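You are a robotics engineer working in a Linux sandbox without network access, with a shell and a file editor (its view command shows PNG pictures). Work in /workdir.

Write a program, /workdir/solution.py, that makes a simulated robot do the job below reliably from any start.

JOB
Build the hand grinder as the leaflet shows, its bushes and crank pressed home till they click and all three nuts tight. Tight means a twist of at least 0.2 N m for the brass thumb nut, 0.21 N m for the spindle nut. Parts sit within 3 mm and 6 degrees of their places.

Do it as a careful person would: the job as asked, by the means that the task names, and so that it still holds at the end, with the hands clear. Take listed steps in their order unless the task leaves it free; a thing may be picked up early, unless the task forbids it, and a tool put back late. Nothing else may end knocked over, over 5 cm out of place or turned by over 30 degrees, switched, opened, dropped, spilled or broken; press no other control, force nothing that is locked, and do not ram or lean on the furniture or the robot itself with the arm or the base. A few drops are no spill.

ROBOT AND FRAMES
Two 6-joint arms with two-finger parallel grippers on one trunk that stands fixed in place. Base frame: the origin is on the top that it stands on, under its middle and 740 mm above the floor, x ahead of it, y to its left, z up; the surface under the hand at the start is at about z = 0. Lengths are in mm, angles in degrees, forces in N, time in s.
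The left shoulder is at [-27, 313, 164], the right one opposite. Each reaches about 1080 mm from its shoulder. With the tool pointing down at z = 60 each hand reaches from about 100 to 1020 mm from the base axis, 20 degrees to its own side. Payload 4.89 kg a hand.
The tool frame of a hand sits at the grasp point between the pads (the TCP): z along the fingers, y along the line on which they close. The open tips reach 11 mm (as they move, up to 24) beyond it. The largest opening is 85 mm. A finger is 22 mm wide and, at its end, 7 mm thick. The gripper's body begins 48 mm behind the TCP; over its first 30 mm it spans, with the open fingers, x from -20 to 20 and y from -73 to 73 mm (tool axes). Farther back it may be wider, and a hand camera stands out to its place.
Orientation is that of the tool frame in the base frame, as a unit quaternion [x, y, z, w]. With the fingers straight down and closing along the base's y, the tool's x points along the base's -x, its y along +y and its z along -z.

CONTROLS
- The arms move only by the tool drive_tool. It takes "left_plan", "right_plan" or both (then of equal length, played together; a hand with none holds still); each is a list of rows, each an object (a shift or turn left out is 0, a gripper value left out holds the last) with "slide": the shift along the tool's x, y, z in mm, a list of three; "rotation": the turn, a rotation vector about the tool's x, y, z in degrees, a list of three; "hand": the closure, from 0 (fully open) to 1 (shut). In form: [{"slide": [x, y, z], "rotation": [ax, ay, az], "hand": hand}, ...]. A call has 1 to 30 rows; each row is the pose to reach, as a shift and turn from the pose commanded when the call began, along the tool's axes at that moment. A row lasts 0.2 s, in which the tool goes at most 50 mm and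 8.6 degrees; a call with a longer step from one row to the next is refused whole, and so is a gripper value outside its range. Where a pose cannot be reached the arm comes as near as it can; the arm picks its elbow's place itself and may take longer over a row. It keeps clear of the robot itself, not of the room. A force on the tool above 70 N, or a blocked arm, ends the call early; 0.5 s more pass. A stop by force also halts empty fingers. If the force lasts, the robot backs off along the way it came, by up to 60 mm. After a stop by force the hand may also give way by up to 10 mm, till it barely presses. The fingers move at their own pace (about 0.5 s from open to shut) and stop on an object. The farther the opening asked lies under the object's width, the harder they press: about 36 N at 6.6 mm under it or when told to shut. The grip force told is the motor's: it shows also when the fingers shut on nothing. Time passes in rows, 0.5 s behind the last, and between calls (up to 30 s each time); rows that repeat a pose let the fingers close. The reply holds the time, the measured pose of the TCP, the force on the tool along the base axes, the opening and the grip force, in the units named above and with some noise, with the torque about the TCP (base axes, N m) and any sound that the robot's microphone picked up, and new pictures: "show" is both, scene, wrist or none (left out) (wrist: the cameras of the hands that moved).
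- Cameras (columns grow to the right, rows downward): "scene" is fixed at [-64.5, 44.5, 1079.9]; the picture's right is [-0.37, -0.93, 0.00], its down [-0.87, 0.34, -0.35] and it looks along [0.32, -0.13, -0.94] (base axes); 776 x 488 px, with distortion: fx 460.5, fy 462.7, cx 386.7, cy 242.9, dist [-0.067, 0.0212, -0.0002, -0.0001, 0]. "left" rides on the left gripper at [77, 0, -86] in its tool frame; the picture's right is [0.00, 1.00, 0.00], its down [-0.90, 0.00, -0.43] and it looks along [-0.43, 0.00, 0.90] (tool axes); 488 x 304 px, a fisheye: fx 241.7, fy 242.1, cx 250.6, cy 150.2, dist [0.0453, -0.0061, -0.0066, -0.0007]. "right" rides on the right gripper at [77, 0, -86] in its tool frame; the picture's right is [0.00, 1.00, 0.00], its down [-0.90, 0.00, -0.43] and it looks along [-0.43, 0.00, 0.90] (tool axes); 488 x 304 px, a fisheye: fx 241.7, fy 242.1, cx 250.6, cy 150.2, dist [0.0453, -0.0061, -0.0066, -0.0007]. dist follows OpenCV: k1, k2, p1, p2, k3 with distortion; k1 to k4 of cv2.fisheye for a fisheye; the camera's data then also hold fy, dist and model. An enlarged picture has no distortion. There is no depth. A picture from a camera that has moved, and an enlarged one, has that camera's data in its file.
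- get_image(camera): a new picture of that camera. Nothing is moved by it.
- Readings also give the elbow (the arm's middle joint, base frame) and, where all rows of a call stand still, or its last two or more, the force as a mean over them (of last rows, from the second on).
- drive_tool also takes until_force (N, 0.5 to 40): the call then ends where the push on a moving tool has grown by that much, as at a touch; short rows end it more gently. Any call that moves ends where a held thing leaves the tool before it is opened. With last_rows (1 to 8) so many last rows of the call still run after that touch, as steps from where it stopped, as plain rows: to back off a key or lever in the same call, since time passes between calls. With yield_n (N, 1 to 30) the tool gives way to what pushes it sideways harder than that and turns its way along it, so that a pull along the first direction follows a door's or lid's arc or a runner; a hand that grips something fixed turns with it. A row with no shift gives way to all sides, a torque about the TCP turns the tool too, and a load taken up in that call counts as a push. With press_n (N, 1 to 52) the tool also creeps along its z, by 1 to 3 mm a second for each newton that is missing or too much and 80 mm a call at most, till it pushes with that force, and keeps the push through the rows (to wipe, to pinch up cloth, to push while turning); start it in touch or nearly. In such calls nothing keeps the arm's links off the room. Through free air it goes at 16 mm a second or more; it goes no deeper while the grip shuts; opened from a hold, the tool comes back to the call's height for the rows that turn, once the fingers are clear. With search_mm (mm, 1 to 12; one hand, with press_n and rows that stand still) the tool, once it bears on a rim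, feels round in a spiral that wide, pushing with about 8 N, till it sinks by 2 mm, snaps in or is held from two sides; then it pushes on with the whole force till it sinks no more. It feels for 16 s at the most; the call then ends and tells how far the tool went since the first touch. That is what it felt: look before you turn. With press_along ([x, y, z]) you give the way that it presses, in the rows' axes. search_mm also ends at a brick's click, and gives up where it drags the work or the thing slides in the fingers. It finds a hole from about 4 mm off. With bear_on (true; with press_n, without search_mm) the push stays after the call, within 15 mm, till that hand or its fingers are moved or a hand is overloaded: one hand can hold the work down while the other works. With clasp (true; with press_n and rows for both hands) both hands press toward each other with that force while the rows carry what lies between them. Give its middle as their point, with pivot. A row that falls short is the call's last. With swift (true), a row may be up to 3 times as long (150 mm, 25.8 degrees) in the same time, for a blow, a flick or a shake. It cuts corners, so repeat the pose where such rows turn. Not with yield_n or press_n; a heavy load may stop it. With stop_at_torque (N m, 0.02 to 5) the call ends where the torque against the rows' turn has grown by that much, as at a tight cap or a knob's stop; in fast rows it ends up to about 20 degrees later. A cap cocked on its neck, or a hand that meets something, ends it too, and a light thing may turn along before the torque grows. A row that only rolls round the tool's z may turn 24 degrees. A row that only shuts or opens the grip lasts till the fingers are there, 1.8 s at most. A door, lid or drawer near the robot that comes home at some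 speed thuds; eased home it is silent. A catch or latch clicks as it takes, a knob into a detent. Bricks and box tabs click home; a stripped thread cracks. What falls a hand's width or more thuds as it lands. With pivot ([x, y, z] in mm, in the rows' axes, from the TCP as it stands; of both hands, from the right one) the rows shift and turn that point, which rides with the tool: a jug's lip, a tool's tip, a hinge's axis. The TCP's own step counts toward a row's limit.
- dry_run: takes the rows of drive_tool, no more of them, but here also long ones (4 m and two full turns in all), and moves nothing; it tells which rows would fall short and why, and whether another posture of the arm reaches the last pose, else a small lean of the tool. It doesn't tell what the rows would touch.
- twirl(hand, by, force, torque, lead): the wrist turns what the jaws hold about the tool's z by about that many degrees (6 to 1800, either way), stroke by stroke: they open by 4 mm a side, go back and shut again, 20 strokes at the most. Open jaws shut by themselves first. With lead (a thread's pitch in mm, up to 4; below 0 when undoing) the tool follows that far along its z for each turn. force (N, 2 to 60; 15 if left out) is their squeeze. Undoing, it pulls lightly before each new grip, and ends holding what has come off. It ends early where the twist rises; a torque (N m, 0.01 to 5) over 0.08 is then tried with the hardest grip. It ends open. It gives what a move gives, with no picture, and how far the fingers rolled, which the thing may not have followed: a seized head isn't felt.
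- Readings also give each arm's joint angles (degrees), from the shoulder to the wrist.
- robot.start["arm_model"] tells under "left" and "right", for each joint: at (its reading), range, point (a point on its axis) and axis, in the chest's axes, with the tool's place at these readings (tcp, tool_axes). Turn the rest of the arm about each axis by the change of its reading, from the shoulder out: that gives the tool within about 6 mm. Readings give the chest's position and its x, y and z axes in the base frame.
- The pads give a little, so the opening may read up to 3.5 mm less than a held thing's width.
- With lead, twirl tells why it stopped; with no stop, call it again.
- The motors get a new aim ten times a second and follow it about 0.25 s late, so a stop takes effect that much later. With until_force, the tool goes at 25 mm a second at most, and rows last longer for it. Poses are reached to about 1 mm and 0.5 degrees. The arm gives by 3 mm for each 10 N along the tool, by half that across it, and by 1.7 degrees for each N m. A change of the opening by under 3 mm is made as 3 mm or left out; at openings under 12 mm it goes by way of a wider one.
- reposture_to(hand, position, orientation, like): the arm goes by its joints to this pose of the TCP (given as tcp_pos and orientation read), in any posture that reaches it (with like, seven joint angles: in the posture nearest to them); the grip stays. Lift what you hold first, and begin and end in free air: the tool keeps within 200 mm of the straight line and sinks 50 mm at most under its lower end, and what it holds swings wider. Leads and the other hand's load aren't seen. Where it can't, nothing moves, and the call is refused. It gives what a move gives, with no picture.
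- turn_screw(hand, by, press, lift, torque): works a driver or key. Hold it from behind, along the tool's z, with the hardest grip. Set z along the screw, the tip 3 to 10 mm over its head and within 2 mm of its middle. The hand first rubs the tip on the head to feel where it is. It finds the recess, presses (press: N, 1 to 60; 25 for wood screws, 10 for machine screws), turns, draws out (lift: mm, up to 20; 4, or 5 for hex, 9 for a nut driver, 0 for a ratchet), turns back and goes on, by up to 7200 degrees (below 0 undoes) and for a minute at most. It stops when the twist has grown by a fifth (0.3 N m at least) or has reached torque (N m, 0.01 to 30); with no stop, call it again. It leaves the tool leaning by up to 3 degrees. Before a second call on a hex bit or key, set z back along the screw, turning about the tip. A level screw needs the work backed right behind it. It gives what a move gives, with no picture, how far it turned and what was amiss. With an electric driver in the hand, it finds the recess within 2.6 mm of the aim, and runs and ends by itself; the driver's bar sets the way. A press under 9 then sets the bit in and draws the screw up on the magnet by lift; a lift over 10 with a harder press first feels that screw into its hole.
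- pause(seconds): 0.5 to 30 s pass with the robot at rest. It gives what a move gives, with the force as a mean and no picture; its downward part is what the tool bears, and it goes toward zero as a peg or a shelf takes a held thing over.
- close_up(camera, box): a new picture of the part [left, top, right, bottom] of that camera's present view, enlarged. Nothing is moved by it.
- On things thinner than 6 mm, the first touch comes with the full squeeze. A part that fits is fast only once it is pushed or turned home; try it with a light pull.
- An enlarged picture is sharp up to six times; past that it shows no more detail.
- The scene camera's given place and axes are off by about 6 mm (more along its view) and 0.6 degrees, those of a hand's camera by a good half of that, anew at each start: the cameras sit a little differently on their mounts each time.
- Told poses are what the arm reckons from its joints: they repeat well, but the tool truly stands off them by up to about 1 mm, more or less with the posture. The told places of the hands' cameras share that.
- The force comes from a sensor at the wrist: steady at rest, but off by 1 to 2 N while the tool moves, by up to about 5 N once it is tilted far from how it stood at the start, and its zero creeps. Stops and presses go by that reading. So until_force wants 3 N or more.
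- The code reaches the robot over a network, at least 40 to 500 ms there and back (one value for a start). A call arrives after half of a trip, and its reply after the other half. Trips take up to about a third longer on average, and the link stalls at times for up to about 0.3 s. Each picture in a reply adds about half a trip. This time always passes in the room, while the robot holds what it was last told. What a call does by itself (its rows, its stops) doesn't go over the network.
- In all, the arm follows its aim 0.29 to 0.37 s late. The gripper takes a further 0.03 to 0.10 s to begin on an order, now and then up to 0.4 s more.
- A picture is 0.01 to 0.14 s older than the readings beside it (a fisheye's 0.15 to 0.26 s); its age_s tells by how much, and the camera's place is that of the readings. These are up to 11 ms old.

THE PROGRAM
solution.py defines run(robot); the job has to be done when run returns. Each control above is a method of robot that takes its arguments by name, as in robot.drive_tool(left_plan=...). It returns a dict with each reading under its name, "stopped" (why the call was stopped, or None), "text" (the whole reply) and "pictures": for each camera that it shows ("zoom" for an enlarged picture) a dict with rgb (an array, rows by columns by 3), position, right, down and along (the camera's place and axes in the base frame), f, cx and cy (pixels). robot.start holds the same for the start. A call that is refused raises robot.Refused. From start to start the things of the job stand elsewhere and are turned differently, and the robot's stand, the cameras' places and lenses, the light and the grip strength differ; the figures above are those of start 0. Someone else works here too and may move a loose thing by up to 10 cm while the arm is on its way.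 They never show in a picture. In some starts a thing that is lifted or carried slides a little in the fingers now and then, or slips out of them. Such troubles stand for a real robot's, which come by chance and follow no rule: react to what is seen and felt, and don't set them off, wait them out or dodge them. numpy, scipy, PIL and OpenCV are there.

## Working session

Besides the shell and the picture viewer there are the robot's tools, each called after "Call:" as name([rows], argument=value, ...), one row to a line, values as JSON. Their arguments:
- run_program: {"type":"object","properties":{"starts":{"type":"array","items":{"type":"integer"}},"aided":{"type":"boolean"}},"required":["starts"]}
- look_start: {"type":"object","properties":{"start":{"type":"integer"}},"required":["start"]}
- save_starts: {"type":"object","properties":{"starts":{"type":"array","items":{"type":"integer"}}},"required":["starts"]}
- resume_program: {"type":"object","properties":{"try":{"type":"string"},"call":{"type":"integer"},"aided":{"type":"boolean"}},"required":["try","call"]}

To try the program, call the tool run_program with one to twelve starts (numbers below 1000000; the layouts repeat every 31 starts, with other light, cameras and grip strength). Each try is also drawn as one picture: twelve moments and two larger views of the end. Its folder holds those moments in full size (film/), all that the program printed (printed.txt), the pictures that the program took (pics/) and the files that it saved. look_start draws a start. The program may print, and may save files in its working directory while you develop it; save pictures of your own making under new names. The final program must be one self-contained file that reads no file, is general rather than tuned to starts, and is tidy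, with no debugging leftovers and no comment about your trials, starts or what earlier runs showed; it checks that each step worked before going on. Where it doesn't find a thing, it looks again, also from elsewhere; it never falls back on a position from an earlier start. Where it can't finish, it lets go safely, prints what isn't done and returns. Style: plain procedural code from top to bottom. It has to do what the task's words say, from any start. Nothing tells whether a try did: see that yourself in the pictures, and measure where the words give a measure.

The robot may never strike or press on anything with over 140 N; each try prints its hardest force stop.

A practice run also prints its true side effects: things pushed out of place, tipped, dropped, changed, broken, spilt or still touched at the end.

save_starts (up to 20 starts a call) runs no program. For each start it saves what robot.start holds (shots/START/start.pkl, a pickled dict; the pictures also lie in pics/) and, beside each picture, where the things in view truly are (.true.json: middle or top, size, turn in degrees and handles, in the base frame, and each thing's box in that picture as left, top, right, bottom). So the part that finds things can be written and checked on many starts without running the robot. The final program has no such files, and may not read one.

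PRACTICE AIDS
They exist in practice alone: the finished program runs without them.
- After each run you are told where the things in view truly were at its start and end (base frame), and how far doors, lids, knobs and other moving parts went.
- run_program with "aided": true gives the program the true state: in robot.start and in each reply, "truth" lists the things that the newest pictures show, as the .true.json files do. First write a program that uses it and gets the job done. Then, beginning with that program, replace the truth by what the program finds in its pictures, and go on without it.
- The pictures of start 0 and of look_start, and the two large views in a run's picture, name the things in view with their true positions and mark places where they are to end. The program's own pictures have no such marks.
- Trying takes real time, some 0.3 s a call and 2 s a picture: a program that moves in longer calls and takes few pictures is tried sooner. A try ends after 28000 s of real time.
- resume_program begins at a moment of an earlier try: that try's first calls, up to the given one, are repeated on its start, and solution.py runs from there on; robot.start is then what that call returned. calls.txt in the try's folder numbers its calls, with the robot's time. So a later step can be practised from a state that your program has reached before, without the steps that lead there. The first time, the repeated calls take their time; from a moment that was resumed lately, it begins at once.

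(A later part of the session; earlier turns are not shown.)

Call:
run_program(starts=[0,1,2,3,4,5,6,7,8,9], aided=true)

```text
start 0: the program ran to its end; ended at 66 s after 84 calls; force stops 1, the hardest at 70 N; side effects: pressed on windows with the arm or base; picture: runs/023_start0/film.png
truly, at the start (base frame, mm): grinder bed middle [183.0, -56.0, 49.0], turned -39.0 degrees; drive gear middle [492.0, 325.0, 46.0], turned -107.0 degrees; double gear middle [424.0, 228.0, 31.0], turned 98.0 degrees; pinion spindle middle [138.0, 141.0, 56.0], turned -151.0 degrees; spacer pillar middle [369.0, -212.0, 50.0], turned -95.0 degrees; spacer pillar middle [364.0, -267.0, 50.0], turned -95.0 degrees; bridge bar middle [401.0, -52.0, 5.0], turned -83.0 degrees; steel flange middle [95.0, -240.0, 4.0], turned 23.0 degrees; small grindstone middle [201.0, -385.0, 8.0], turned 163.0 degrees; steel flange middle [166.0, -491.0, 4.0], turned 168.0 degrees; tool rest middle [573.0, -434.0, 42.0], turned -68.0 degrees; bronze bush middle [193.0, 125.0, 11.0], turned -21.0 degrees; bronze bush middle [232.0, 198.0, 11.0], turned 125.0 degrees; bronze bush middle [215.0, 286.0, 11.0], turned -158.0 degrees; brass thumb nut middle [250.0, -217.0, 7.0], turned -86.0 degrees; brass thumb nut middle [439.0, -410.0, 7.0], turned 80.0 degrees
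truly, at the end (base frame, mm): grinder bed middle [183.0, -56.0, 49.0], turned -39.0 degrees; drive gear middle [492.0, 325.0, 46.0], turned -107.0 degrees; double gear middle [424.0, 228.0, 31.0], turned 98.0 degrees; pinion spindle middle [138.0, 141.0, 56.0], turned -151.0 degrees; spacer pillar middle [369.0, -212.0, 50.0], turned -95.0 degrees; spacer pillar middle [364.0, -267.0, 50.0], turned -95.0 degrees; bridge bar middle [401.0, -52.0, 5.0], turned -83.0 degrees; steel flange middle [95.0, -240.0, 4.0], turned 23.0 degrees; small grindstone middle [201.0, -385.0, 8.0], turned 163.0 degrees; steel flange middle [166.0, -491.0, 4.0], turned 168.0 degrees; tool rest middle [573.0, -434.0, 42.0], turned -68.0 degrees; bronze bush middle [193.0, 125.0, 11.0], turned -21.0 degrees; bronze bush middle [232.0, 198.0, 11.0], turned 125.0 degrees; bronze bush middle [215.0, 286.0, 11.0], turned -158.0 degrees; brass thumb nut middle [250.0, -217.0, 7.0], turned -86.0 degrees; brass thumb nut middle [439.0, -410.0, 7.0], turned 80.0 degrees
rm so far: 359 N', 'stops so far: 1']
  #59 get_image {'camera': 'right'} t=None p=None F=None T=None gap=None g=None ['taken']
  #61 drive_tool {} t=46.6 p=[374.6, -585.4, 337.8] F=[0.5, -0.3, -1.5] T=[0.18, 0.07, 0.06] gap=85.2 g=0.1 ['hardest press of base, trunk or arm so far: 359 N', 'stops so far: 1']
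  #63 get_image {'camera': 'right'} t=None p=None F=None T=None gap=None g=None ['taken']
  #65 drive_tool {} t=49.4 p=[255.3, -539.0, 337.4] F=[-0.4, -0.5, -0.3] T=[0.09, -0.08, 0.02] gap=85.2 g=0.0 ['hardest press of base, trunk or arm so far: 359 N', 'stops so far: 1']
  #67 get_image {'camera': 'right'} t=None p=None F=None T=None gap=None g=None ['taken']
  #69 drive_tool {} t=52.5 p=[279.9, -797.9, 337.0] F=[-0.6, 0.1, -1.0] T=[0.03, -0.02, 0.06] gap=85.2 g=0.1 ['hardest press of base, trunk or arm so far: 359 N', 'stops so far: 1']
  #70 drive_tool {} t=53.7 p=[279.9, -797.7, 337.1] F=[-0.7, -0.2, -0.9] T=[0.06, -0.03, 0.04] gap=85.2 g=0.0 ['hardest press of base, trunk or arm so far: 359 N', 'stops so far: 1']
  #72 get_image {'camera': 'right'} t=None p=None F=None T=None gap=None g=None ['taken']
  #74 drive_tool {} t=57.4 p=[479.3, -797.6, 337.4] F=[-1.0, -0.6, -1.8] T=[0.11, -0.05, 0.01] gap=85.2 g=0.0 ['hardest press of base, trunk or arm so far: 359 N', 'stops so far: 1']
  #76 get_image {'camera': 'right'} t=None p=None F=None T=None gap=None g=None ['taken']
  #78 drive_tool {} t=59.5 p=[550.2, -773.2, 338.9] F=[-1.0, 0.2, -0.9] T=[0.0, -0.11, 0.06] gap=85.2 g=0.2 ['the right wrist leant on something, up to 74 N', 'hardest press of base, trunk or arm so far: 359 N', 'stops so far: 2, the hardest at 70 N', 'stopped in row 4 (right hand): the force on the tool passed its limit at 70 N (the readings are from after the stop); the commanded pose is now the me']
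  #80 drive_tool {} t=61.6 p=[538.6, -771.8, 337.8] F=[-0.9, 0.3, -1.4] T=[-0.02, -0.05, 0.05] gap=85.2 g=0.1 ['the right wrist leant on something, up to 47 N', 'hardest press of base, trunk or arm so far: 359 N', 'stops so far: 3, the hardest at 70 N', 'stopped in row 2 (right hand): the arm was blocked (hand on something outside); the commanded pose is now the measured one']
  #82 drive_tool {} t=66.0 p=[563.7, -885.4, 337.4] F=[-0.3, 0.6, -1.4] T=[0.03, -0.03, 0.02] gap=85.2 g=0.0 ['hardest press of base, trunk or arm so far: 359 N', 'stops so far: 3, the hardest at 70 N']
  #84 get_image {'camera': 'right'} t=None p=None F=None T=None gap=None g=None ['taken']
19 17 ['hand crank']

start 1: the program ran to its end; ended at 67 s after 79 calls; force stops 0; side effects: none; picture: runs/023_start1/film.png
truly, at the start (base frame, mm): grinder bed middle [168.0, -128.0, 49.0], turned 19.0 degrees; drive gear middle [231.0, 67.0, 46.0], turned -4.0 degrees; double gear middle [324.0, 101.0, 34.0], turned -78.0 degrees; pinion spindle middle [234.0, -248.0, 56.0], turned -130.0 degrees; spacer pillar middle [448.0, -298.0, 50.0], turned -90.0 degrees; spacer pillar middle [448.0, -353.0, 50.0], turned -90.0 degrees; bridge bar middle [420.0, -150.0, 5.0], turned -90.0 degrees; steel flange middle [353.0, -104.0, 4.0], turned 52.0 degrees; small grindstone middle [270.0, -457.0, 8.0], turned -4.0 degrees; steel flange middle [327.0, -345.0, 4.0], turned 63.0 degrees; tool rest middle [263.0, -632.0, 42.0], turned -115.0 degrees; bronze bush middle [202.0, -8.0, 11.0], turned 133.0 degrees; bronze bush middle [286.0, 231.0, 11.0], turned -69.0 degrees; bronze bush middle [488.0, 200.0, 11.0], turned 138.0 degrees; brass thumb nut middle [542.0, -413.0, 7.0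], turned 25.0 degrees; brass thumb nut middle [341.0, -427.0, 7.0], turned 163.0 degrees
truly, at the end (base frame, mm): grinder bed middle [168.0, -128.0, 49.0], turned 19.0 degrees; drive gear middle [231.0, 67.0, 46.0], turned -4.0 degrees; double gear middle [324.0, 101.0, 34.0], turned -78.0 degrees; pinion spindle middle [234.0, -248.0, 56.0], turned -130.0 degrees; spacer pillar middle [448.0, -298.0, 50.0], turned -90.0 degrees; spacer pillar middle [448.0, -353.0, 50.0], turned -90.0 degrees; bridge bar middle [420.0, -150.0, 5.0], turned -90.0 degrees; steel flange middle [353.0, -104.0, 4.0], turned 52.0 degrees; small grindstone middle [270.0, -457.0, 8.0], turned -4.0 degrees; steel flange middle [327.0, -345.0, 4.0], turned 63.0 degrees; tool rest middle [263.0, -632.0, 42.0], turned -115.0 degrees; bronze bush middle [202.0, -8.0, 11.0], turned 133.0 degrees; bronze bush middle [286.0, 231.0, 11.0], turned -69.0 degrees; bronze bush middle [488.0, 200.0, 11.0], turned 138.0 degrees; brass thumb nut middle [542.0, -413.0, 7.0], turned 25.0 degrees; brass thumb nut middle [341.0, -427.0, 7.0], turned 163.0 degrees
T=None gap=None g=None ['taken']
  #16 get_image {'camera': 'left'} t=None p=None F=None T=None gap=None g=None ['taken']
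  #20 get_image {'camera': 'left'} t=None p=None F=None T=None gap=None g=None ['taken']
  #24 get_image {'camera': 'left'} t=None p=None F=None T=None gap=None g=None ['taken']
  #30 get_image {'camera': 'right'} t=None p=None F=None T=None gap=None g=None ['taken']
  #34 get_image {'camera': 'right'} t=None p=None F=None T=None gap=None g=None ['taken']
  #38 get_image {'camera': 'right'} t=None p=None F=None T=None gap=None g=None ['taken']
  #42 get_image {'camera': 'left'} t=None p=None F=None T=None gap=None g=None ['taken']
  #46 get_image {'camera': 'left'} t=None p=None F=None T=None gap=None g=None ['taken']
  #50 get_image {'camera': 'left'} t=None p=None F=None T=None gap=None g=None ['taken']
  #54 get_image {'camera': 'right'} t=None p=None F=None T=None gap=None g=None ['taken']
  #58 get_image {'camera': 'right'} t=None p=None F=None T=None gap=None g=None ['taken']
  #62 get_image {'camera': 'right'} t=None p=None F=None T=None gap=None g=None ['taken']
  #66 get_image {'camera': 'right'} t=None p=None F=None T=None gap=None g=None ['taken']
  #70 get_image {'camera': 'right'} t=None p=None F=None T=None gap=None g=None ['taken']
  #72 drive_tool {} t=58.7 p=[578.0, -770.1, 339.7] F=[-1.0, -1.9, -2.3] T=[0.26, 0.05, -0.1] gap=85.1 g=0.1 ['the right wrist leant on something, up to 44 N', 'hardest press of base, trunk or arm so far: 34 N', 'stops so far: 1', 'stopped in row 6 (right hand): the arm was blocked (hand on something outside); the commanded pose is now the measured one']
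  #74 drive_tool {} t=60.1 p=[582.8, -763.2, 338.5] F=[-3.6, -2.3, -3.1] T=[0.28, -0.2, -0.1] gap=85.1 g=0.2 ['the right wrist leant on something, up to 41 N', 'hardest press of base, trunk or arm so far: 34 N', 'stops so far: 2', 'stopped in row 3 (right hand): the arm was blocked; the commanded pose is now the measured one']
  #76 drive_tool {} t=64.7 p=[566.6, -884.9, 338.0] F=[-1.0, -1.5, -0.7] T=[0.24, -0.13, -0.04] gap=85.1 g=0.1 ['the right wrist leant on something, up to 16 N', 'hardest press of base, trunk or arm so far: 34 N', 'stops so far: 2']
  #77 drive_tool {} t=66.0 p=[564.0, -884.7, 337.4] F=[-1.4, -1.9, -0.4] T=[0.28, -0.19, -0.08] gap=85.1 g=0.0 ['hardest press of base, trunk or arm so far: 34 N', 'stops so far: 2']
  #79 get_image {'camera': 'right'} t=None p=None F=None T=None gap=None g=None ['taken']
19 17 ['hand crank']

start 2: the program ran to its end; ended at 47 s after 66 calls; force stops 0; side effects: none; picture: runs/023_start2/film.png
truly, at the start (base frame, mm): grinder bed middle [312.0, -564.0, 49.0], turned -87.0 degrees; drive gear middle [393.0, -376.0, 46.0], turned 65.0 degrees; double gear middle [188.0, -303.0, 34.0], turned -67.0 degrees; pinion spindle middle [214.0, -588.0, 56.0], turned 91.0 degrees; spacer pillar middle [435.0, -747.0, 50.0], turned -89.0 degrees; spacer pillar middle [436.0, -802.0, 50.0], turned -89.0 degrees; bridge bar middle [442.0, -596.0, 5.0], turned 112.0 degrees; steel flange middle [342.0, -723.0, 4.0], turned -161.0 degrees; small grindstone middle [314.0, -890.0, 8.0], turned -178.0 degrees; steel flange middle [130.0, -661.0, 4.0], turned -29.0 degrees; tool rest middle [327.0, -1045.0, 42.0], turned -123.0 degrees; bronze bush middle [453.0, -282.0, 11.0], turned 79.0 degrees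; bronze bush middle [135.0, -542.0, 11.0], turned 66.0 degrees; brass thumb nut middle [246.0, -719.0, 7.0], turned -97.0 degrees; brass thumb nut middle [310.0, -808.0, 7.0], turned 63.0 degrees; spindle nut middle [233.0, -945.0, 8.0], turned 165.0 degrees
truly, at the end (base frame, mm): grinder bed middle [312.0, -564.0, 49.0], turned -87.0 degrees; drive gear middle [393.0, -376.0, 46.0], turned 65.0 degrees; double gear middle [188.0, -303.0, 34.0], turned -67.0 degrees; pinion spindle middle [214.0, -588.0, 56.0], turned 91.0 degrees; spacer pillar middle [435.0, -747.0, 50.0], turned -89.0 degrees; spacer pillar middle [436.0, -802.0, 50.0], turned -89.0 degrees; bridge bar middle [442.0, -596.0, 5.0], turned 112.0 degrees; steel flange middle [342.0, -723.0, 4.0], turned -161.0 degrees; small grindstone middle [314.0, -890.0, 8.0], turned -178.0 degrees; steel flange middle [130.0, -661.0, 4.0], turned -29.0 degrees; tool rest middle [327.0, -1045.0, 42.0], turned -123.0 degrees; bronze bush middle [453.0, -282.0, 11.0], turned 79.0 degrees; bronze bush middle [134.0, -142.0, 11.0], turned 121.0 degrees; bronze bush middle [135.0, -542.0, 11.0], turned 66.0 degrees; brass thumb nut middle [246.0, -719.0, 7.0], turned -97.0 degrees; brass thumb nut middle [310.0, -808.0, 7.0], turned 63.0 degrees
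 F=None T=None gap=None g=None ['taken']
  #36 get_image {'camera': 'right'} t=None p=None F=None T=None gap=None g=None ['taken']
  #40 get_image {'camera': 'right'} t=None p=None F=None T=None gap=None g=None ['taken']
  #44 get_image {'camera': 'right'} t=None p=None F=None T=None gap=None g=None ['taken']
  #46 drive_tool {} t=29.8 p=[587.2, -746.7, 338.1] F=[1.2, -0.9, 1.7] T=[0.17, 0.06, -0.02] gap=85.1 g=0.0 ['the right wrist leant on something, up to 135 N', 'hardest press of base, trunk or arm so far: 50 N', 'stops so far: 1', 'stopped in row 6 (right hand): the arm was blocked (hand on something outside); the commanded pose is now the measured one']
  #48 drive_tool {} t=32.1 p=[592.9, -722.1, 338.3] F=[0.5, -1.1, 1.2] T=[0.21, -0.01, -0.04] gap=85.1 g=0.0 ['the right wrist leant on something, up to 36 N', 'hardest press of base, trunk or arm so far: 50 N', 'stops so far: 2', 'stopped in row 4 (right hand): the arm was blocked (hand on something outside); the commanded pose is now the measured one']
  #50 drive_tool {} t=35.9 p=[563.8, -885.4, 337.6] F=[-0.4, 0.2, 0.5] T=[-0.04, -0.01, 0.03] gap=85.1 g=0.1 ['hardest press of base, trunk or arm so far: 50 N', 'stops so far: 2']
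  #52 get_image {'camera': 'right'} t=None p=None F=None T=None gap=None g=None ['taken']
  #54 drive_tool {} t=39.6 p=[410.1, -1097.6, 336.8] F=[-0.3, 0.5, 0.5] T=[-0.07, 0.0, -0.07] gap=85.1 g=0.0 ['hardest press of base, trunk or arm so far: 50 N', 'stops so far: 2']
  #55 drive_tool {} t=40.7 p=[410.3, -1097.3, 337.4] F=[-0.8, 0.5, 0.2] T=[-0.06, -0.08, -0.08] gap=85.1 g=0.0 ['hardest press of base, trunk or arm so far: 50 N', 'stops so far: 2']
  #57 get_image {'camera': 'right'} t=None p=None F=None T=None gap=None g=None ['taken']
  #59 drive_tool {} t=43.0 p=[220.4, -1097.2, 336.3] F=[-1.1, 0.8, -0.2] T=[-0.08, -0.15, -0.09] gap=85.1 g=0.1 ['hardest press of base, trunk or arm so far: 50 N', 'stops so far: 2']
  #60 drive_tool {} t=44.1 p=[220.4, -1097.0, 338.3] F=[-1.6, 0.4, -0.7] T=[-0.03, -0.23, -0.09] gap=85.1 g=0.0 ['hardest press of base, trunk or arm so far: 50 N', 'stops so far: 2']
  #62 get_image {'camera': 'right'} t=None p=None F=None T=None gap=None g=None ['taken']
  #64 drive_tool {} t=46.5 p=[20.3, -1097.4, 337.8] F=[-1.0, 0.7, 0.6] T=[-0.07, -0.1, -0.07] gap=85.1 g=0.0 ['hardest press of base, trunk or arm so far: 50 N', 'stops so far: 2']
  #66 get_image {'camera': 'right'} t=None p=None F=None T=None gap=None g=None ['taken']
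16 17 ['hand crank']

start 3: the program ran to its end; ended at 44 s after 71 calls; force stops 0; side effects: none; picture: runs/023_start3/film.png
truly, at the start (base frame, mm): grinder bed middle [287.0, -31.0, 49.0], turned 70.0 degrees; drive gear middle [353.0, 362.0, 46.0], turned 75.0 degrees; double gear middle [90.0, 204.0, 34.0], turned 27.0 degrees; pinion spindle middle [208.0, 165.0, 56.0], turned 167.0 degrees; spacer pillar middle [465.0, -233.0, 50.0], turned -93.0 degrees; spacer pillar middle [462.0, -288.0, 50.0], turned -93.0 degrees; bridge bar middle [456.0, -70.0, 5.0], turned -86.0 degrees; steel flange middle [348.0, -210.0, 4.0], turned 46.0 degrees; small grindstone middle [340.0, -385.0, 8.0], turned -3.0 degrees; steel flange middle [247.0, -313.0, 4.0], turned 72.0 degrees; tool rest middle [420.0, -518.0, 42.0], turned -168.0 degrees; bronze bush middle [547.0, 224.0, 11.0], turned -51.0 degrees; bronze bush middle [187.0, 294.0, 11.0], turned 169.0 degrees; bronze bush middle [134.0, 46.0, 11.0], turned 98.0 degrees; brass thumb nut middle [92.0, -31.0, 7.0], turned -119.0 degrees; brass thumb nut middle [275.0, -238.0, 7.0], turned 67.0 degrees
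truly, at the end (base frame, mm): grinder bed middle [287.0, -31.0, 49.0], turned 70.0 degrees; drive gear middle [353.0, 362.0, 46.0], turned 75.0 degrees; double gear middle [90.0, 204.0, 34.0], turned 27.0 degrees; pinion spindle middle [208.0, 165.0, 56.0], turned 167.0 degrees; spacer pillar middle [465.0, -233.0, 50.0], turned -93.0 degrees; spacer pillar middle [462.0, -288.0, 50.0], turned -93.0 degrees; bridge bar middle [456.0, -70.0, 5.0], turned -86.0 degrees; steel flange middle [348.0, -210.0, 4.0], turned 46.0 degrees; small grindstone middle [340.0, -385.0, 8.0], turned -3.0 degrees; steel flange middle [247.0, -313.0, 4.0], turned 72.0 degrees; tool rest middle [420.0, -518.0, 42.0], turned -168.0 degrees; bronze bush middle [547.0, 224.0, 11.0], turned -51.0 degrees; bronze bush middle [187.0, 294.0, 11.0], turned 169.0 degrees; bronze bush middle [134.0, 46.0, 11.0], turned 98.0 degrees; brass thumb nut middle [92.0, -31.0, 7.0], turned -119.0 degrees; brass thumb nut middle [275.0, -238.0, 7.0], turned 67.0 degrees
runk or arm so far: 38 N', 'stops so far: 5']
  #37 drive_tool {} t=25.3 p=[280.0, -198.0, 338.1] F=[0.7, 0.1, 0.7] T=[-0.05, 0.04, 0.03] gap=85.2 g=0.0 ['hardest press of base, trunk or arm so far: 38 N', 'stops so far: 5']
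  #39 get_image {'camera': 'right'} t=None p=None F=None T=None gap=None g=None ['taken']
  #41 drive_tool {} t=27.7 p=[456.3, -239.0, 338.4] F=[0.4, 0.4, 1.0] T=[-0.12, -0.01, 0.02] gap=85.2 g=0.1 ['hardest press of base, trunk or arm so far: 38 N', 'stops so far: 5']
  #43 get_image {'camera': 'right'} t=None p=None F=None T=None gap=None g=None ['taken']
  #45 drive_tool {} t=29.6 p=[609.2, -269.6, 337.4] F=[0.5, 0.5, 1.3] T=[-0.15, 0.01, 0.03] gap=85.2 g=0.0 ['hardest press of base, trunk or arm so far: 38 N', 'stops so far: 5']
  #47 get_image {'camera': 'right'} t=None p=None F=None T=None gap=None g=None ['taken']
  #49 drive_tool {} t=32.3 p=[608.7, 569.7, 338.6] F=[0.1, 0.5, 0.0] T=[-0.07, 0.0, 0.0] gap=85.2 g=0.2 ['hardest press of base, trunk or arm so far: 38 N', 'stops so far: 5']
  #51 get_image {'camera': 'left'} t=None p=None F=None T=None gap=None g=None ['taken']
  #53 drive_tool {} t=34.2 p=[455.3, 538.4, 338.7] F=[-0.4, 0.9, -0.2] T=[-0.14, -0.04, 0.03] gap=85.2 g=0.1 ['hardest press of base, trunk or arm so far: 38 N', 'stops so far: 5']
  #55 get_image {'camera': 'left'} t=None p=None F=None T=None gap=None g=None ['taken']
  #57 drive_tool {} t=36.5 p=[279.6, 497.3, 338.4] F=[0.9, 1.5, -0.4] T=[-0.21, 0.13, 0.05] gap=85.2 g=0.1 ['hardest press of base, trunk or arm so far: 38 N', 'stops so far: 5']
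  #59 get_image {'camera': 'left'} t=None p=None F=None T=None gap=None g=None ['taken']
  #61 drive_tool {} t=39.3 p=[609.5, -570.0, 338.4] F=[0.9, 0.6, 1.0] T=[-0.14, 0.11, 0.04] gap=85.2 g=0.0 ['hardest press of base, trunk or arm so far: 38 N', 'stops so far: 5']
  #63 get_image {'camera': 'right'} t=None p=None F=None T=None gap=None g=None ['taken']
  #65 drive_tool {} t=41.2 p=[456.0, -538.3, 337.5] F=[1.0, 0.2, 0.8] T=[-0.07, 0.08, 0.04] gap=85.2 g=0.2 ['hardest press of base, trunk or arm so far: 38 N', 'stops so far: 5']
  #67 get_image {'camera': 'right'} t=None p=None F=None T=None gap=None g=None ['taken']
  #69 drive_tool {} t=43.5 p=[279.5, -497.1, 338.2] F=[0.8, 0.0, 0.6] T=[-0.02, 0.05, 0.02] gap=85.2 g=0.1 ['hardest press of base, trunk or arm so far: 38 N', 'stops so far: 5']
  #71 get_image {'camera': 'right'} t=None p=None F=None T=None gap=None g=None ['taken']
16 16 ['hand crank', 'spindle nut']

start 4: the program ran to its end; ended at 39 s after 62 calls; force stops 0; side effects: none; picture: runs/023_start4/film.png
truly, at the start (base frame, mm): grinder bed middle [205.0, -48.0, 49.0], turned 78.0 degrees; drive gear middle [163.0, 214.0, 46.0], turned 107.0 degrees; double gear middle [521.0, 187.0, 34.0], turned 11.0 degrees; pinion spindle middle [323.0, -90.0, 56.0], turned 98.0 degrees; spacer pillar middle [439.0, -375.0, 50.0], turned -90.0 degrees; spacer pillar middle [439.0, -430.0, 50.0], turned -90.0 degrees; bridge bar middle [460.0, -196.0, 5.0], turned 93.0 degrees; steel flange middle [356.0, -318.0, 4.0], turned -113.0 degrees; small grindstone middle [273.0, -560.0, 8.0], turned 142.0 degrees; steel flange middle [258.0, -240.0, 4.0], turned -29.0 degrees; tool rest middle [529.0, -535.0, 42.0], turned 176.0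 degrees; bronze bush middle [316.0, 10.0, 11.0], turned 53.0 degrees; bronze bush middle [317.0, 161.0, 11.0], turned 6.0 degrees; bronze bush middle [174.0, 125.0, 11.0], turned -136.0 degrees; brass thumb nut middle [109.0, -274.0, 7.0], turned 71.0 degrees; brass thumb nut middle [589.0, -466.0, 7.0], turned 149.0 degrees
truly, at the end (base frame, mm): grinder bed middle [205.0, -48.0, 49.0], turned 78.0 degrees; drive gear middle [163.0, 214.0, 46.0], turned 107.0 degrees; double gear middle [521.0, 187.0, 34.0], turned 11.0 degrees; pinion spindle middle [323.0, -90.0, 56.0], turned 98.0 degrees; spacer pillar middle [439.0, -375.0, 50.0], turned -90.0 degrees; spacer pillar middle [439.0, -430.0, 50.0], turned -90.0 degrees; bridge bar middle [460.0, -196.0, 5.0], turned 93.0 degrees; steel flange middle [356.0, -318.0, 4.0], turned -113.0 degrees; small grindstone middle [273.0, -560.0, 8.0], turned 142.0 degrees; steel flange middle [258.0, -240.0, 4.0], turned -29.0 degrees; tool rest middle [529.0, -535.0, 42.0], turned 176.0 degrees; bronze bush middle [316.0, 10.0, 11.0], turned 53.0 degrees; bronze bush middle [317.0, 161.0, 11.0], turned 6.0 degrees; bronze bush middle [174.0, 125.0, 11.0], turned -136.0 degrees; brass thumb nut middle [109.0, -274.0, 7.0], turned 71.0 degrees; spindle nut middle [253.0, -441.0, 8.0], turned -146.0 degrees
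  #2 get_image {'camera': 'left'} t=None p=None F=None T=None gap=None g=None ['taken']
  #6 get_image {'camera': 'left'} t=None p=None F=None T=None gap=None g=None ['taken']
  #8 get_image {'camera': 'right'} t=None p=None F=None T=None gap=None g=None ['taken']
  #12 get_image {'camera': 'right'} t=None p=None F=None T=None gap=None g=None ['taken']
  #16 get_image {'camera': 'left'} t=None p=None F=None T=None gap=None g=None ['taken']
  #20 get_image {'camera': 'left'} t=None p=None F=None T=None gap=None g=None ['taken']
  #24 get_image {'camera': 'left'} t=None p=None F=None T=None gap=None g=None ['taken']
  #30 get_image {'camera': 'right'} t=None p=None F=None T=None gap=None g=None ['taken']
  #34 get_image {'camera': 'right'} t=None p=None F=None T=None gap=None g=None ['taken']
  #38 get_image {'camera': 'right'} t=None p=None F=None T=None gap=None g=None ['taken']
  #42 get_image {'camera': 'left'} t=None p=None F=None T=None gap=None g=None ['taken']
  #46 get_image {'camera': 'left'} t=None p=None F=None T=None gap=None g=None ['taken']
  #50 get_image {'camera': 'left'} t=None p=None F=None T=None gap=None g=None ['taken']
  #54 get_image {'camera': 'right'} t=None p=None F=None T=None gap=None g=None ['taken']
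  #58 get_image {'camera': 'right'} t=None p=None F=None T=None gap=None g=None ['taken']
  #62 get_image {'camera': 'right'} t=None p=None F=None T=None gap=None g=None ['taken']
16 17 ['hand crank']

start 5: the program ran to its end; ended at 90 s after 80 calls; force stops 0; side effects: none; picture: runs/023_start5/film.png
truly, at the start (base frame, mm): grinder bed middle [174.0, 181.0, 49.0], turned -27.0 degrees; drive gear middle [133.0, 537.0, 46.0], turned -112.0 degrees; double gear middle [319.0, 614.0, 34.0], turned -162.0 degrees; pinion spindle middle [496.0, 311.0, 12.0], turned -69.0 degrees; spacer pillar middle [376.0, -18.0, 50.0], turned -72.0 degrees; spacer pillar middle [394.0, -70.0, 50.0], turned -72.0 degrees; bridge bar middle [423.0, 177.0, 5.0], turned -98.0 degrees; small grindstone middle [66.0, -113.0, 8.0], turned -120.0 degrees; steel flange middle [543.0, -194.0, 4.0], turned -118.0 degrees; tool rest middle [172.0, 15.0, 42.0], turned 143.0 degrees; bronze bush middle [266.0, 347.0, 11.0], turned 30.0 degrees; bronze bush middle [295.0, 493.0, 11.0], turned -112.0 degrees; bronze bush middle [362.0, 133.0, 11.0], turned 38.0 degrees; brass thumb nut middle [266.0, -51.0, 7.0], turned -97.0 degrees; brass thumb nut middle [364.0, -302.0, 7.0], turned 137.0 degrees; spindle nut middle [250.0, 31.0, 8.0], turned 132.0 degrees
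truly, at the end (base frame, mm): grinder bed middle [174.0, 181.0, 49.0], turned -27.0 degrees; drive gear middle [133.0, 537.0, 46.0], turned -112.0 degrees; double gear middle [319.0, 614.0, 34.0], turned -162.0 degrees; pinion spindle middle [496.0, 311.0, 12.0], turned -69.0 degrees; spacer pillar middle [376.0, -18.0, 50.0], turned -72.0 degrees; spacer pillar middle [394.0, -70.0, 50.0], turned -72.0 degrees; bridge bar middle [423.0, 177.0, 5.0], turned -98.0 degrees; steel flange middle [129.0, -248.0, 4.0], turned -107.0 degrees; small grindstone middle [66.0, -113.0, 8.0], turned -120.0 degrees; steel flange middle [543.0, -194.0, 4.0], turned -118.0 degrees; tool rest middle [172.0, 15.0, 42.0], turned 143.0 degrees; bronze bush middle [266.0, 347.0, 11.0], turned 30.0 degrees; bronze bush middle [295.0, 493.0, 11.0], turned -112.0 degrees; bronze bush middle [362.0, 133.0, 11.0], turned 38.0 degrees; brass thumb nut middle [266.0, -51.0, 7.0], turned -97.0 degrees; brass thumb nut middle [364.0, -302.0, 7.0], turned 137.0 degrees
e, trunk or arm so far: 70 N', 'stops so far: 2']
  #52 get_image {'camera': 'left'} t=None p=None F=None T=None gap=None g=None ['taken']
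  #54 drive_tool {} t=58.9 p=[608.6, -569.7, 337.3] F=[0.7, 0.4, -0.2] T=[-0.03, 0.08, 0.04] gap=85.2 g=0.1 ['hardest press of base, trunk or arm so far: 70 N', 'stops so far: 2']
  #56 get_image {'camera': 'right'} t=None p=None F=None T=None gap=None g=None ['taken']
  #58 drive_tool {} t=62.9 p=[455.6, -538.9, 337.6] F=[0.9, 0.5, 1.1] T=[-0.09, 0.05, 0.04] gap=85.2 g=0.1 ['hardest press of base, trunk or arm so far: 70 N', 'stops so far: 2']
  #60 get_image {'camera': 'right'} t=None p=None F=None T=None gap=None g=None ['taken']
  #62 drive_tool {} t=67.2 p=[279.3, -497.2, 337.8] F=[0.8, 0.5, 0.5] T=[-0.06, 0.05, 0.01] gap=85.2 g=0.2 ['hardest press of base, trunk or arm so far: 70 N', 'stops so far: 2']
  #64 get_image {'camera': 'right'} t=None p=None F=None T=None gap=None g=None ['taken']
  #66 drive_tool {} t=71.9 p=[279.4, 797.2, 338.8] F=[0.6, -0.5, 1.0] T=[0.08, -0.02, -0.05] gap=85.2 g=0.0 ['hardest press of base, trunk or arm so far: 70 N', 'stops so far: 2']
  #68 get_image {'camera': 'left'} t=None p=None F=None T=None gap=None g=None ['taken']
  #70 drive_tool {} t=76.4 p=[479.6, 797.0, 339.0] F=[-0.1, -0.2, 1.0] T=[0.02, -0.1, -0.01] gap=85.2 g=0.0 ['hardest press of base, trunk or arm so far: 70 N', 'stops so far: 2']
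  #72 get_image {'camera': 'left'} t=None p=None F=None T=None gap=None g=None ['taken']
  #74 drive_tool {} t=81.4 p=[587.4, 745.8, 339.2] F=[-0.3, -1.9, 0.2] T=[0.24, -0.1, -0.1] gap=85.2 g=0.0 ['the left wrist leant on something, up to 75 N', 'hardest press of base, trunk or arm so far: 75 N', 'stops so far: 3', 'stopped in row 6 (left hand): the arm was blocked (hand on something outside); the commanded pose is now the measured one']
  #76 drive_tool {} t=84.1 p=[605.8, 718.5, 338.8] F=[2.1, -0.3, 2.3] T=[0.02, -0.03, 0.0] gap=85.2 g=0.2 ['the left wrist leant on something, up to 82 N', 'hardest press of base, trunk or arm so far: 82 N', 'stops so far: 4', 'stopped in row 4 (left hand): the arm was blocked; the commanded pose is now the measured one']
  #78 drive_tool {} t=88.8 p=[564.5, 886.0, 338.5] F=[2.3, 0.3, 0.1] T=[-0.01, 0.28, -0.14] gap=85.2 g=0.1 ['the left wrist leant on something, up to 27 N', 'hardest press of base, trunk or arm so far: 82 N', 'stops so far: 4']
  #80 get_image {'camera': 'left'} t=None p=None F=None T=None gap=None g=None ['taken']
19 17 ['hand crank']

start 6: the program ran to its end; ended at 73 s after 85 calls; force stops 1, the hardest at 70 N; side effects: pressed on wall front with the arm or base; picture: runs/023_start6/film.png
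truly, at the start (base frame, mm): grinder bed middle [317.0, 73.0, 49.0], turned -83.0 degrees; drive gear middle [547.0, 347.0, 46.0], turned 144.0 degrees; double gear middle [337.0, 446.0, 31.0], turned -143.0 degrees; pinion spindle middle [214.0, -35.0, 56.0], turned 151.0 degrees; spacer pillar middle [430.0, -170.0, 50.0], turned -90.0 degrees; spacer pillar middle [430.0, -225.0, 50.0], turned -90.0 degrees; bridge bar middle [429.0, 70.0, 5.0], turned -91.0 degrees; steel flange middle [198.0, 162.0, 4.0], turned -143.0 degrees; small grindstone middle [201.0, -105.0, 8.0], turned 91.0 degrees; steel flange middle [577.0, -217.0, 4.0], turned -111.0 degrees; tool rest middle [320.0, -368.0, 42.0], turned 149.0 degrees; bronze bush middle [178.0, 245.0, 11.0], turned -117.0 degrees; bronze bush middle [236.0, 250.0, 11.0], turned -97.0 degrees; bronze bush middle [280.0, 317.0, 11.0], turned 83.0 degrees; brass thumb nut middle [217.0, -232.0, 7.0], turned -110.0 degrees; brass thumb nut middle [135.0, -291.0, 7.0], turned -143.0 degrees
truly, at the end (base frame, mm): grinder bed middle [317.0, 73.0, 49.0], turned -83.0 degrees; drive gear middle [547.0, 347.0, 46.0], turned 144.0 degrees; double gear middle [337.0, 446.0, 31.0], turned -143.0 degrees; pinion spindle middle [214.0, -35.0, 56.0], turned 151.0 degrees; spacer pillar middle [430.0, -170.0, 50.0], turned -90.0 degrees; spacer pillar middle [430.0, -225.0, 50.0], turned -90.0 degrees; bridge bar middle [429.0, 70.0, 5.0], turned -91.0 degrees; steel flange middle [198.0, 162.0, 4.0], turned -143.0 degrees; small grindstone middle [201.0, -105.0, 8.0], turned 91.0 degrees; steel flange middle [577.0, -217.0, 4.0], turned -111.0 degrees; tool rest middle [320.0, -368.0, 42.0], turned 149.0 degrees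; bronze bush middle [178.0, 245.0, 11.0], turned -117.0 degrees; bronze bush middle [236.0, 250.0, 11.0], turned -97.0 degrees; bronze bush middle [280.0, 317.0, 11.0], turned 83.0 degrees; brass thumb nut middle [217.0, -232.0, 7.0], turned -110.0 degrees; brass thumb nut middle [135.0, -291.0, 7.0], turned -143.0 degrees
} t=50.3 p=[608.9, -569.5, 338.2] F=[-1.9, 1.3, 1.1] T=[-0.21, -0.26, -0.06] gap=85.2 g=0.0 ['hardest press of base, trunk or arm so far: 238 N', 'stops so far: 4, the hardest at 70 N']
  #61 get_image {'camera': 'right'} t=None p=None F=None T=None gap=None g=None ['taken']
  #63 drive_tool {} t=53.2 p=[455.7, -539.1, 338.2] F=[-1.0, 0.6, 0.2] T=[-0.08, -0.12, -0.01] gap=85.2 g=0.1 ['hardest press of base, trunk or arm so far: 238 N', 'stops so far: 4, the hardest at 70 N']
  #65 get_image {'camera': 'right'} t=None p=None F=None T=None gap=None g=None ['taken']
  #67 drive_tool {} t=56.5 p=[279.4, -497.4, 338.1] F=[-0.4, 0.5, -0.1] T=[-0.03, -0.04, 0.0] gap=85.2 g=0.1 ['hardest press of base, trunk or arm so far: 238 N', 'stops so far: 4, the hardest at 70 N']
  #69 get_image {'camera': 'right'} t=None p=None F=None T=None gap=None g=None ['taken']
  #71 drive_tool {} t=60.1 p=[288.0, 750.0, 337.9] F=[0.0, -0.2, -0.2] T=[0.03, -0.02, -0.02] gap=85.2 g=0.1 ['hardest press of base, trunk or arm so far: 238 N', 'stops so far: 4, the hardest at 70 N']
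  #73 get_image {'camera': 'left'} t=None p=None F=None T=None gap=None g=None ['taken']
  #75 drive_tool {} t=63.4 p=[480.4, 702.2, 338.2] F=[-0.2, 0.3, -0.2] T=[-0.03, -0.04, 0.01] gap=85.2 g=0.0 ['hardest press of base, trunk or arm so far: 238 N', 'stops so far: 4, the hardest at 70 N']
  #77 get_image {'camera': 'left'} t=None p=None F=None T=None gap=None g=None ['taken']
  #79 drive_tool {} t=67.2 p=[608.7, 670.6, 339.0] F=[0.1, 0.3, -0.2] T=[-0.01, -0.03, 0.02] gap=85.2 g=0.1 ['the left wrist leant on something, up to 47 N', 'hardest press of base, trunk or arm so far: 238 N', 'stops so far: 5, the hardest at 70 N', 'stopped in row 6 (left hand): the arm was blocked (hand on something outside); the commanded pose is now the measured one']
  #81 drive_tool {} t=69.6 p=[603.8, 674.1, 339.9] F=[-0.1, 0.1, -0.1] T=[0.01, -0.03, -0.02] gap=85.2 g=0.1 ['the left wrist leant on something, up to 53 N', 'hardest press of base, trunk or arm so far: 238 N', 'stops so far: 6, the hardest at 70 N', 'stopped in row 3 (left hand): the arm was blocked; the commanded pose is now the measured one']
  #83 drive_tool {} t=71.8 p=[609.1, 631.2, 337.9] F=[-0.7, 0.5, -0.3] T=[-0.04, -0.1, -0.03] gap=85.2 g=0.0 ['hardest press of base, trunk or arm so far: 238 N', 'stops so far: 6, the hardest at 70 N']
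  #85 get_image {'camera': 'left'} t=None p=None F=None T=None gap=None g=None ['taken']
19 16 ['hand crank', 'spindle nut']

start 7: the program ran to its end; ended at 56 s after 89 calls; force stops 0; side effects: hg spindle is still touched; picture: runs/023_start7/film.png
truly, at the start (base frame, mm): grinder bed middle [246.0, 105.0, 49.0], turned -89.0 degrees; drive gear middle [198.0, 534.0, 46.0], turned 159.0 degrees; double gear middle [389.0, 388.0, 40.0], turned -77.0 degrees; pinion spindle middle [222.0, 300.0, 56.0], turned 36.0 degrees; spacer pillar middle [374.0, -155.0, 50.0], turned -102.0 degrees; spacer pillar middle [362.0, -209.0, 50.0], turned -102.0 degrees; bridge bar middle [382.0, 133.0, 5.0], turned -113.0 degrees; steel flange middle [175.0, -129.0, 4.0], turned 151.0 degrees; small grindstone middle [246.0, -76.0, 8.0], turned 9.0 degrees; steel flange middle [179.0, -231.0, 4.0], turned -79.0 degrees; tool rest middle [455.0, -261.0, 42.0], turned 149.0 degrees; bronze bush middle [273.0, 389.0, 11.0], turned 9.0 degrees; bronze bush middle [23.0, 243.0, 11.0], turned -34.0 degrees; bronze bush middle [292.0, 294.0, 11.0], turned 146.0 degrees; brass thumb nut middle [375.0, -24.0, 7.0], turned 114.0 degrees; brass thumb nut middle [74.0, 120.0, 7.0], turned -132.0 degrees
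truly, at the end (base frame, mm): grinder bed middle [246.0, 105.0, 49.0], turned -89.0 degrees; drive gear middle [198.0, 534.0, 46.0], turned 159.0 degrees; double gear middle [389.0, 388.0, 40.0], turned -77.0 degrees; pinion spindle middle [223.0, 300.0, 56.0], turned 36.0 degrees; spacer pillar middle [374.0, -155.0, 50.0], turned -102.0 degrees; spacer pillar middle [362.0, -209.0, 50.0], turned -102.0 degrees; bridge bar middle [382.0, 133.0, 5.0], turned -113.0 degrees; steel flange middle [175.0, -129.0, 4.0], turned 151.0 degrees; small grindstone middle [246.0, -76.0, 8.0], turned 9.0 degrees; steel flange middle [179.0, -231.0, 4.0], turned -79.0 degrees; tool rest middle [455.0, -261.0, 42.0], turned 149.0 degrees; bronze bush middle [273.0, 389.0, 11.0], turned 9.0 degrees; bronze bush middle [23.0, 243.0, 11.0], turned -34.0 degrees; bronze bush middle [292.0, 294.0, 11.0], turned 146.0 degrees; brass thumb nut middle [375.0, -24.0, 7.0], turned 114.0 degrees; brass thumb nut middle [74.0, 120.0, 7.0], turned -132.0 degrees
arm was blocked (hand on something outside); the commanded pose is now the measured one']
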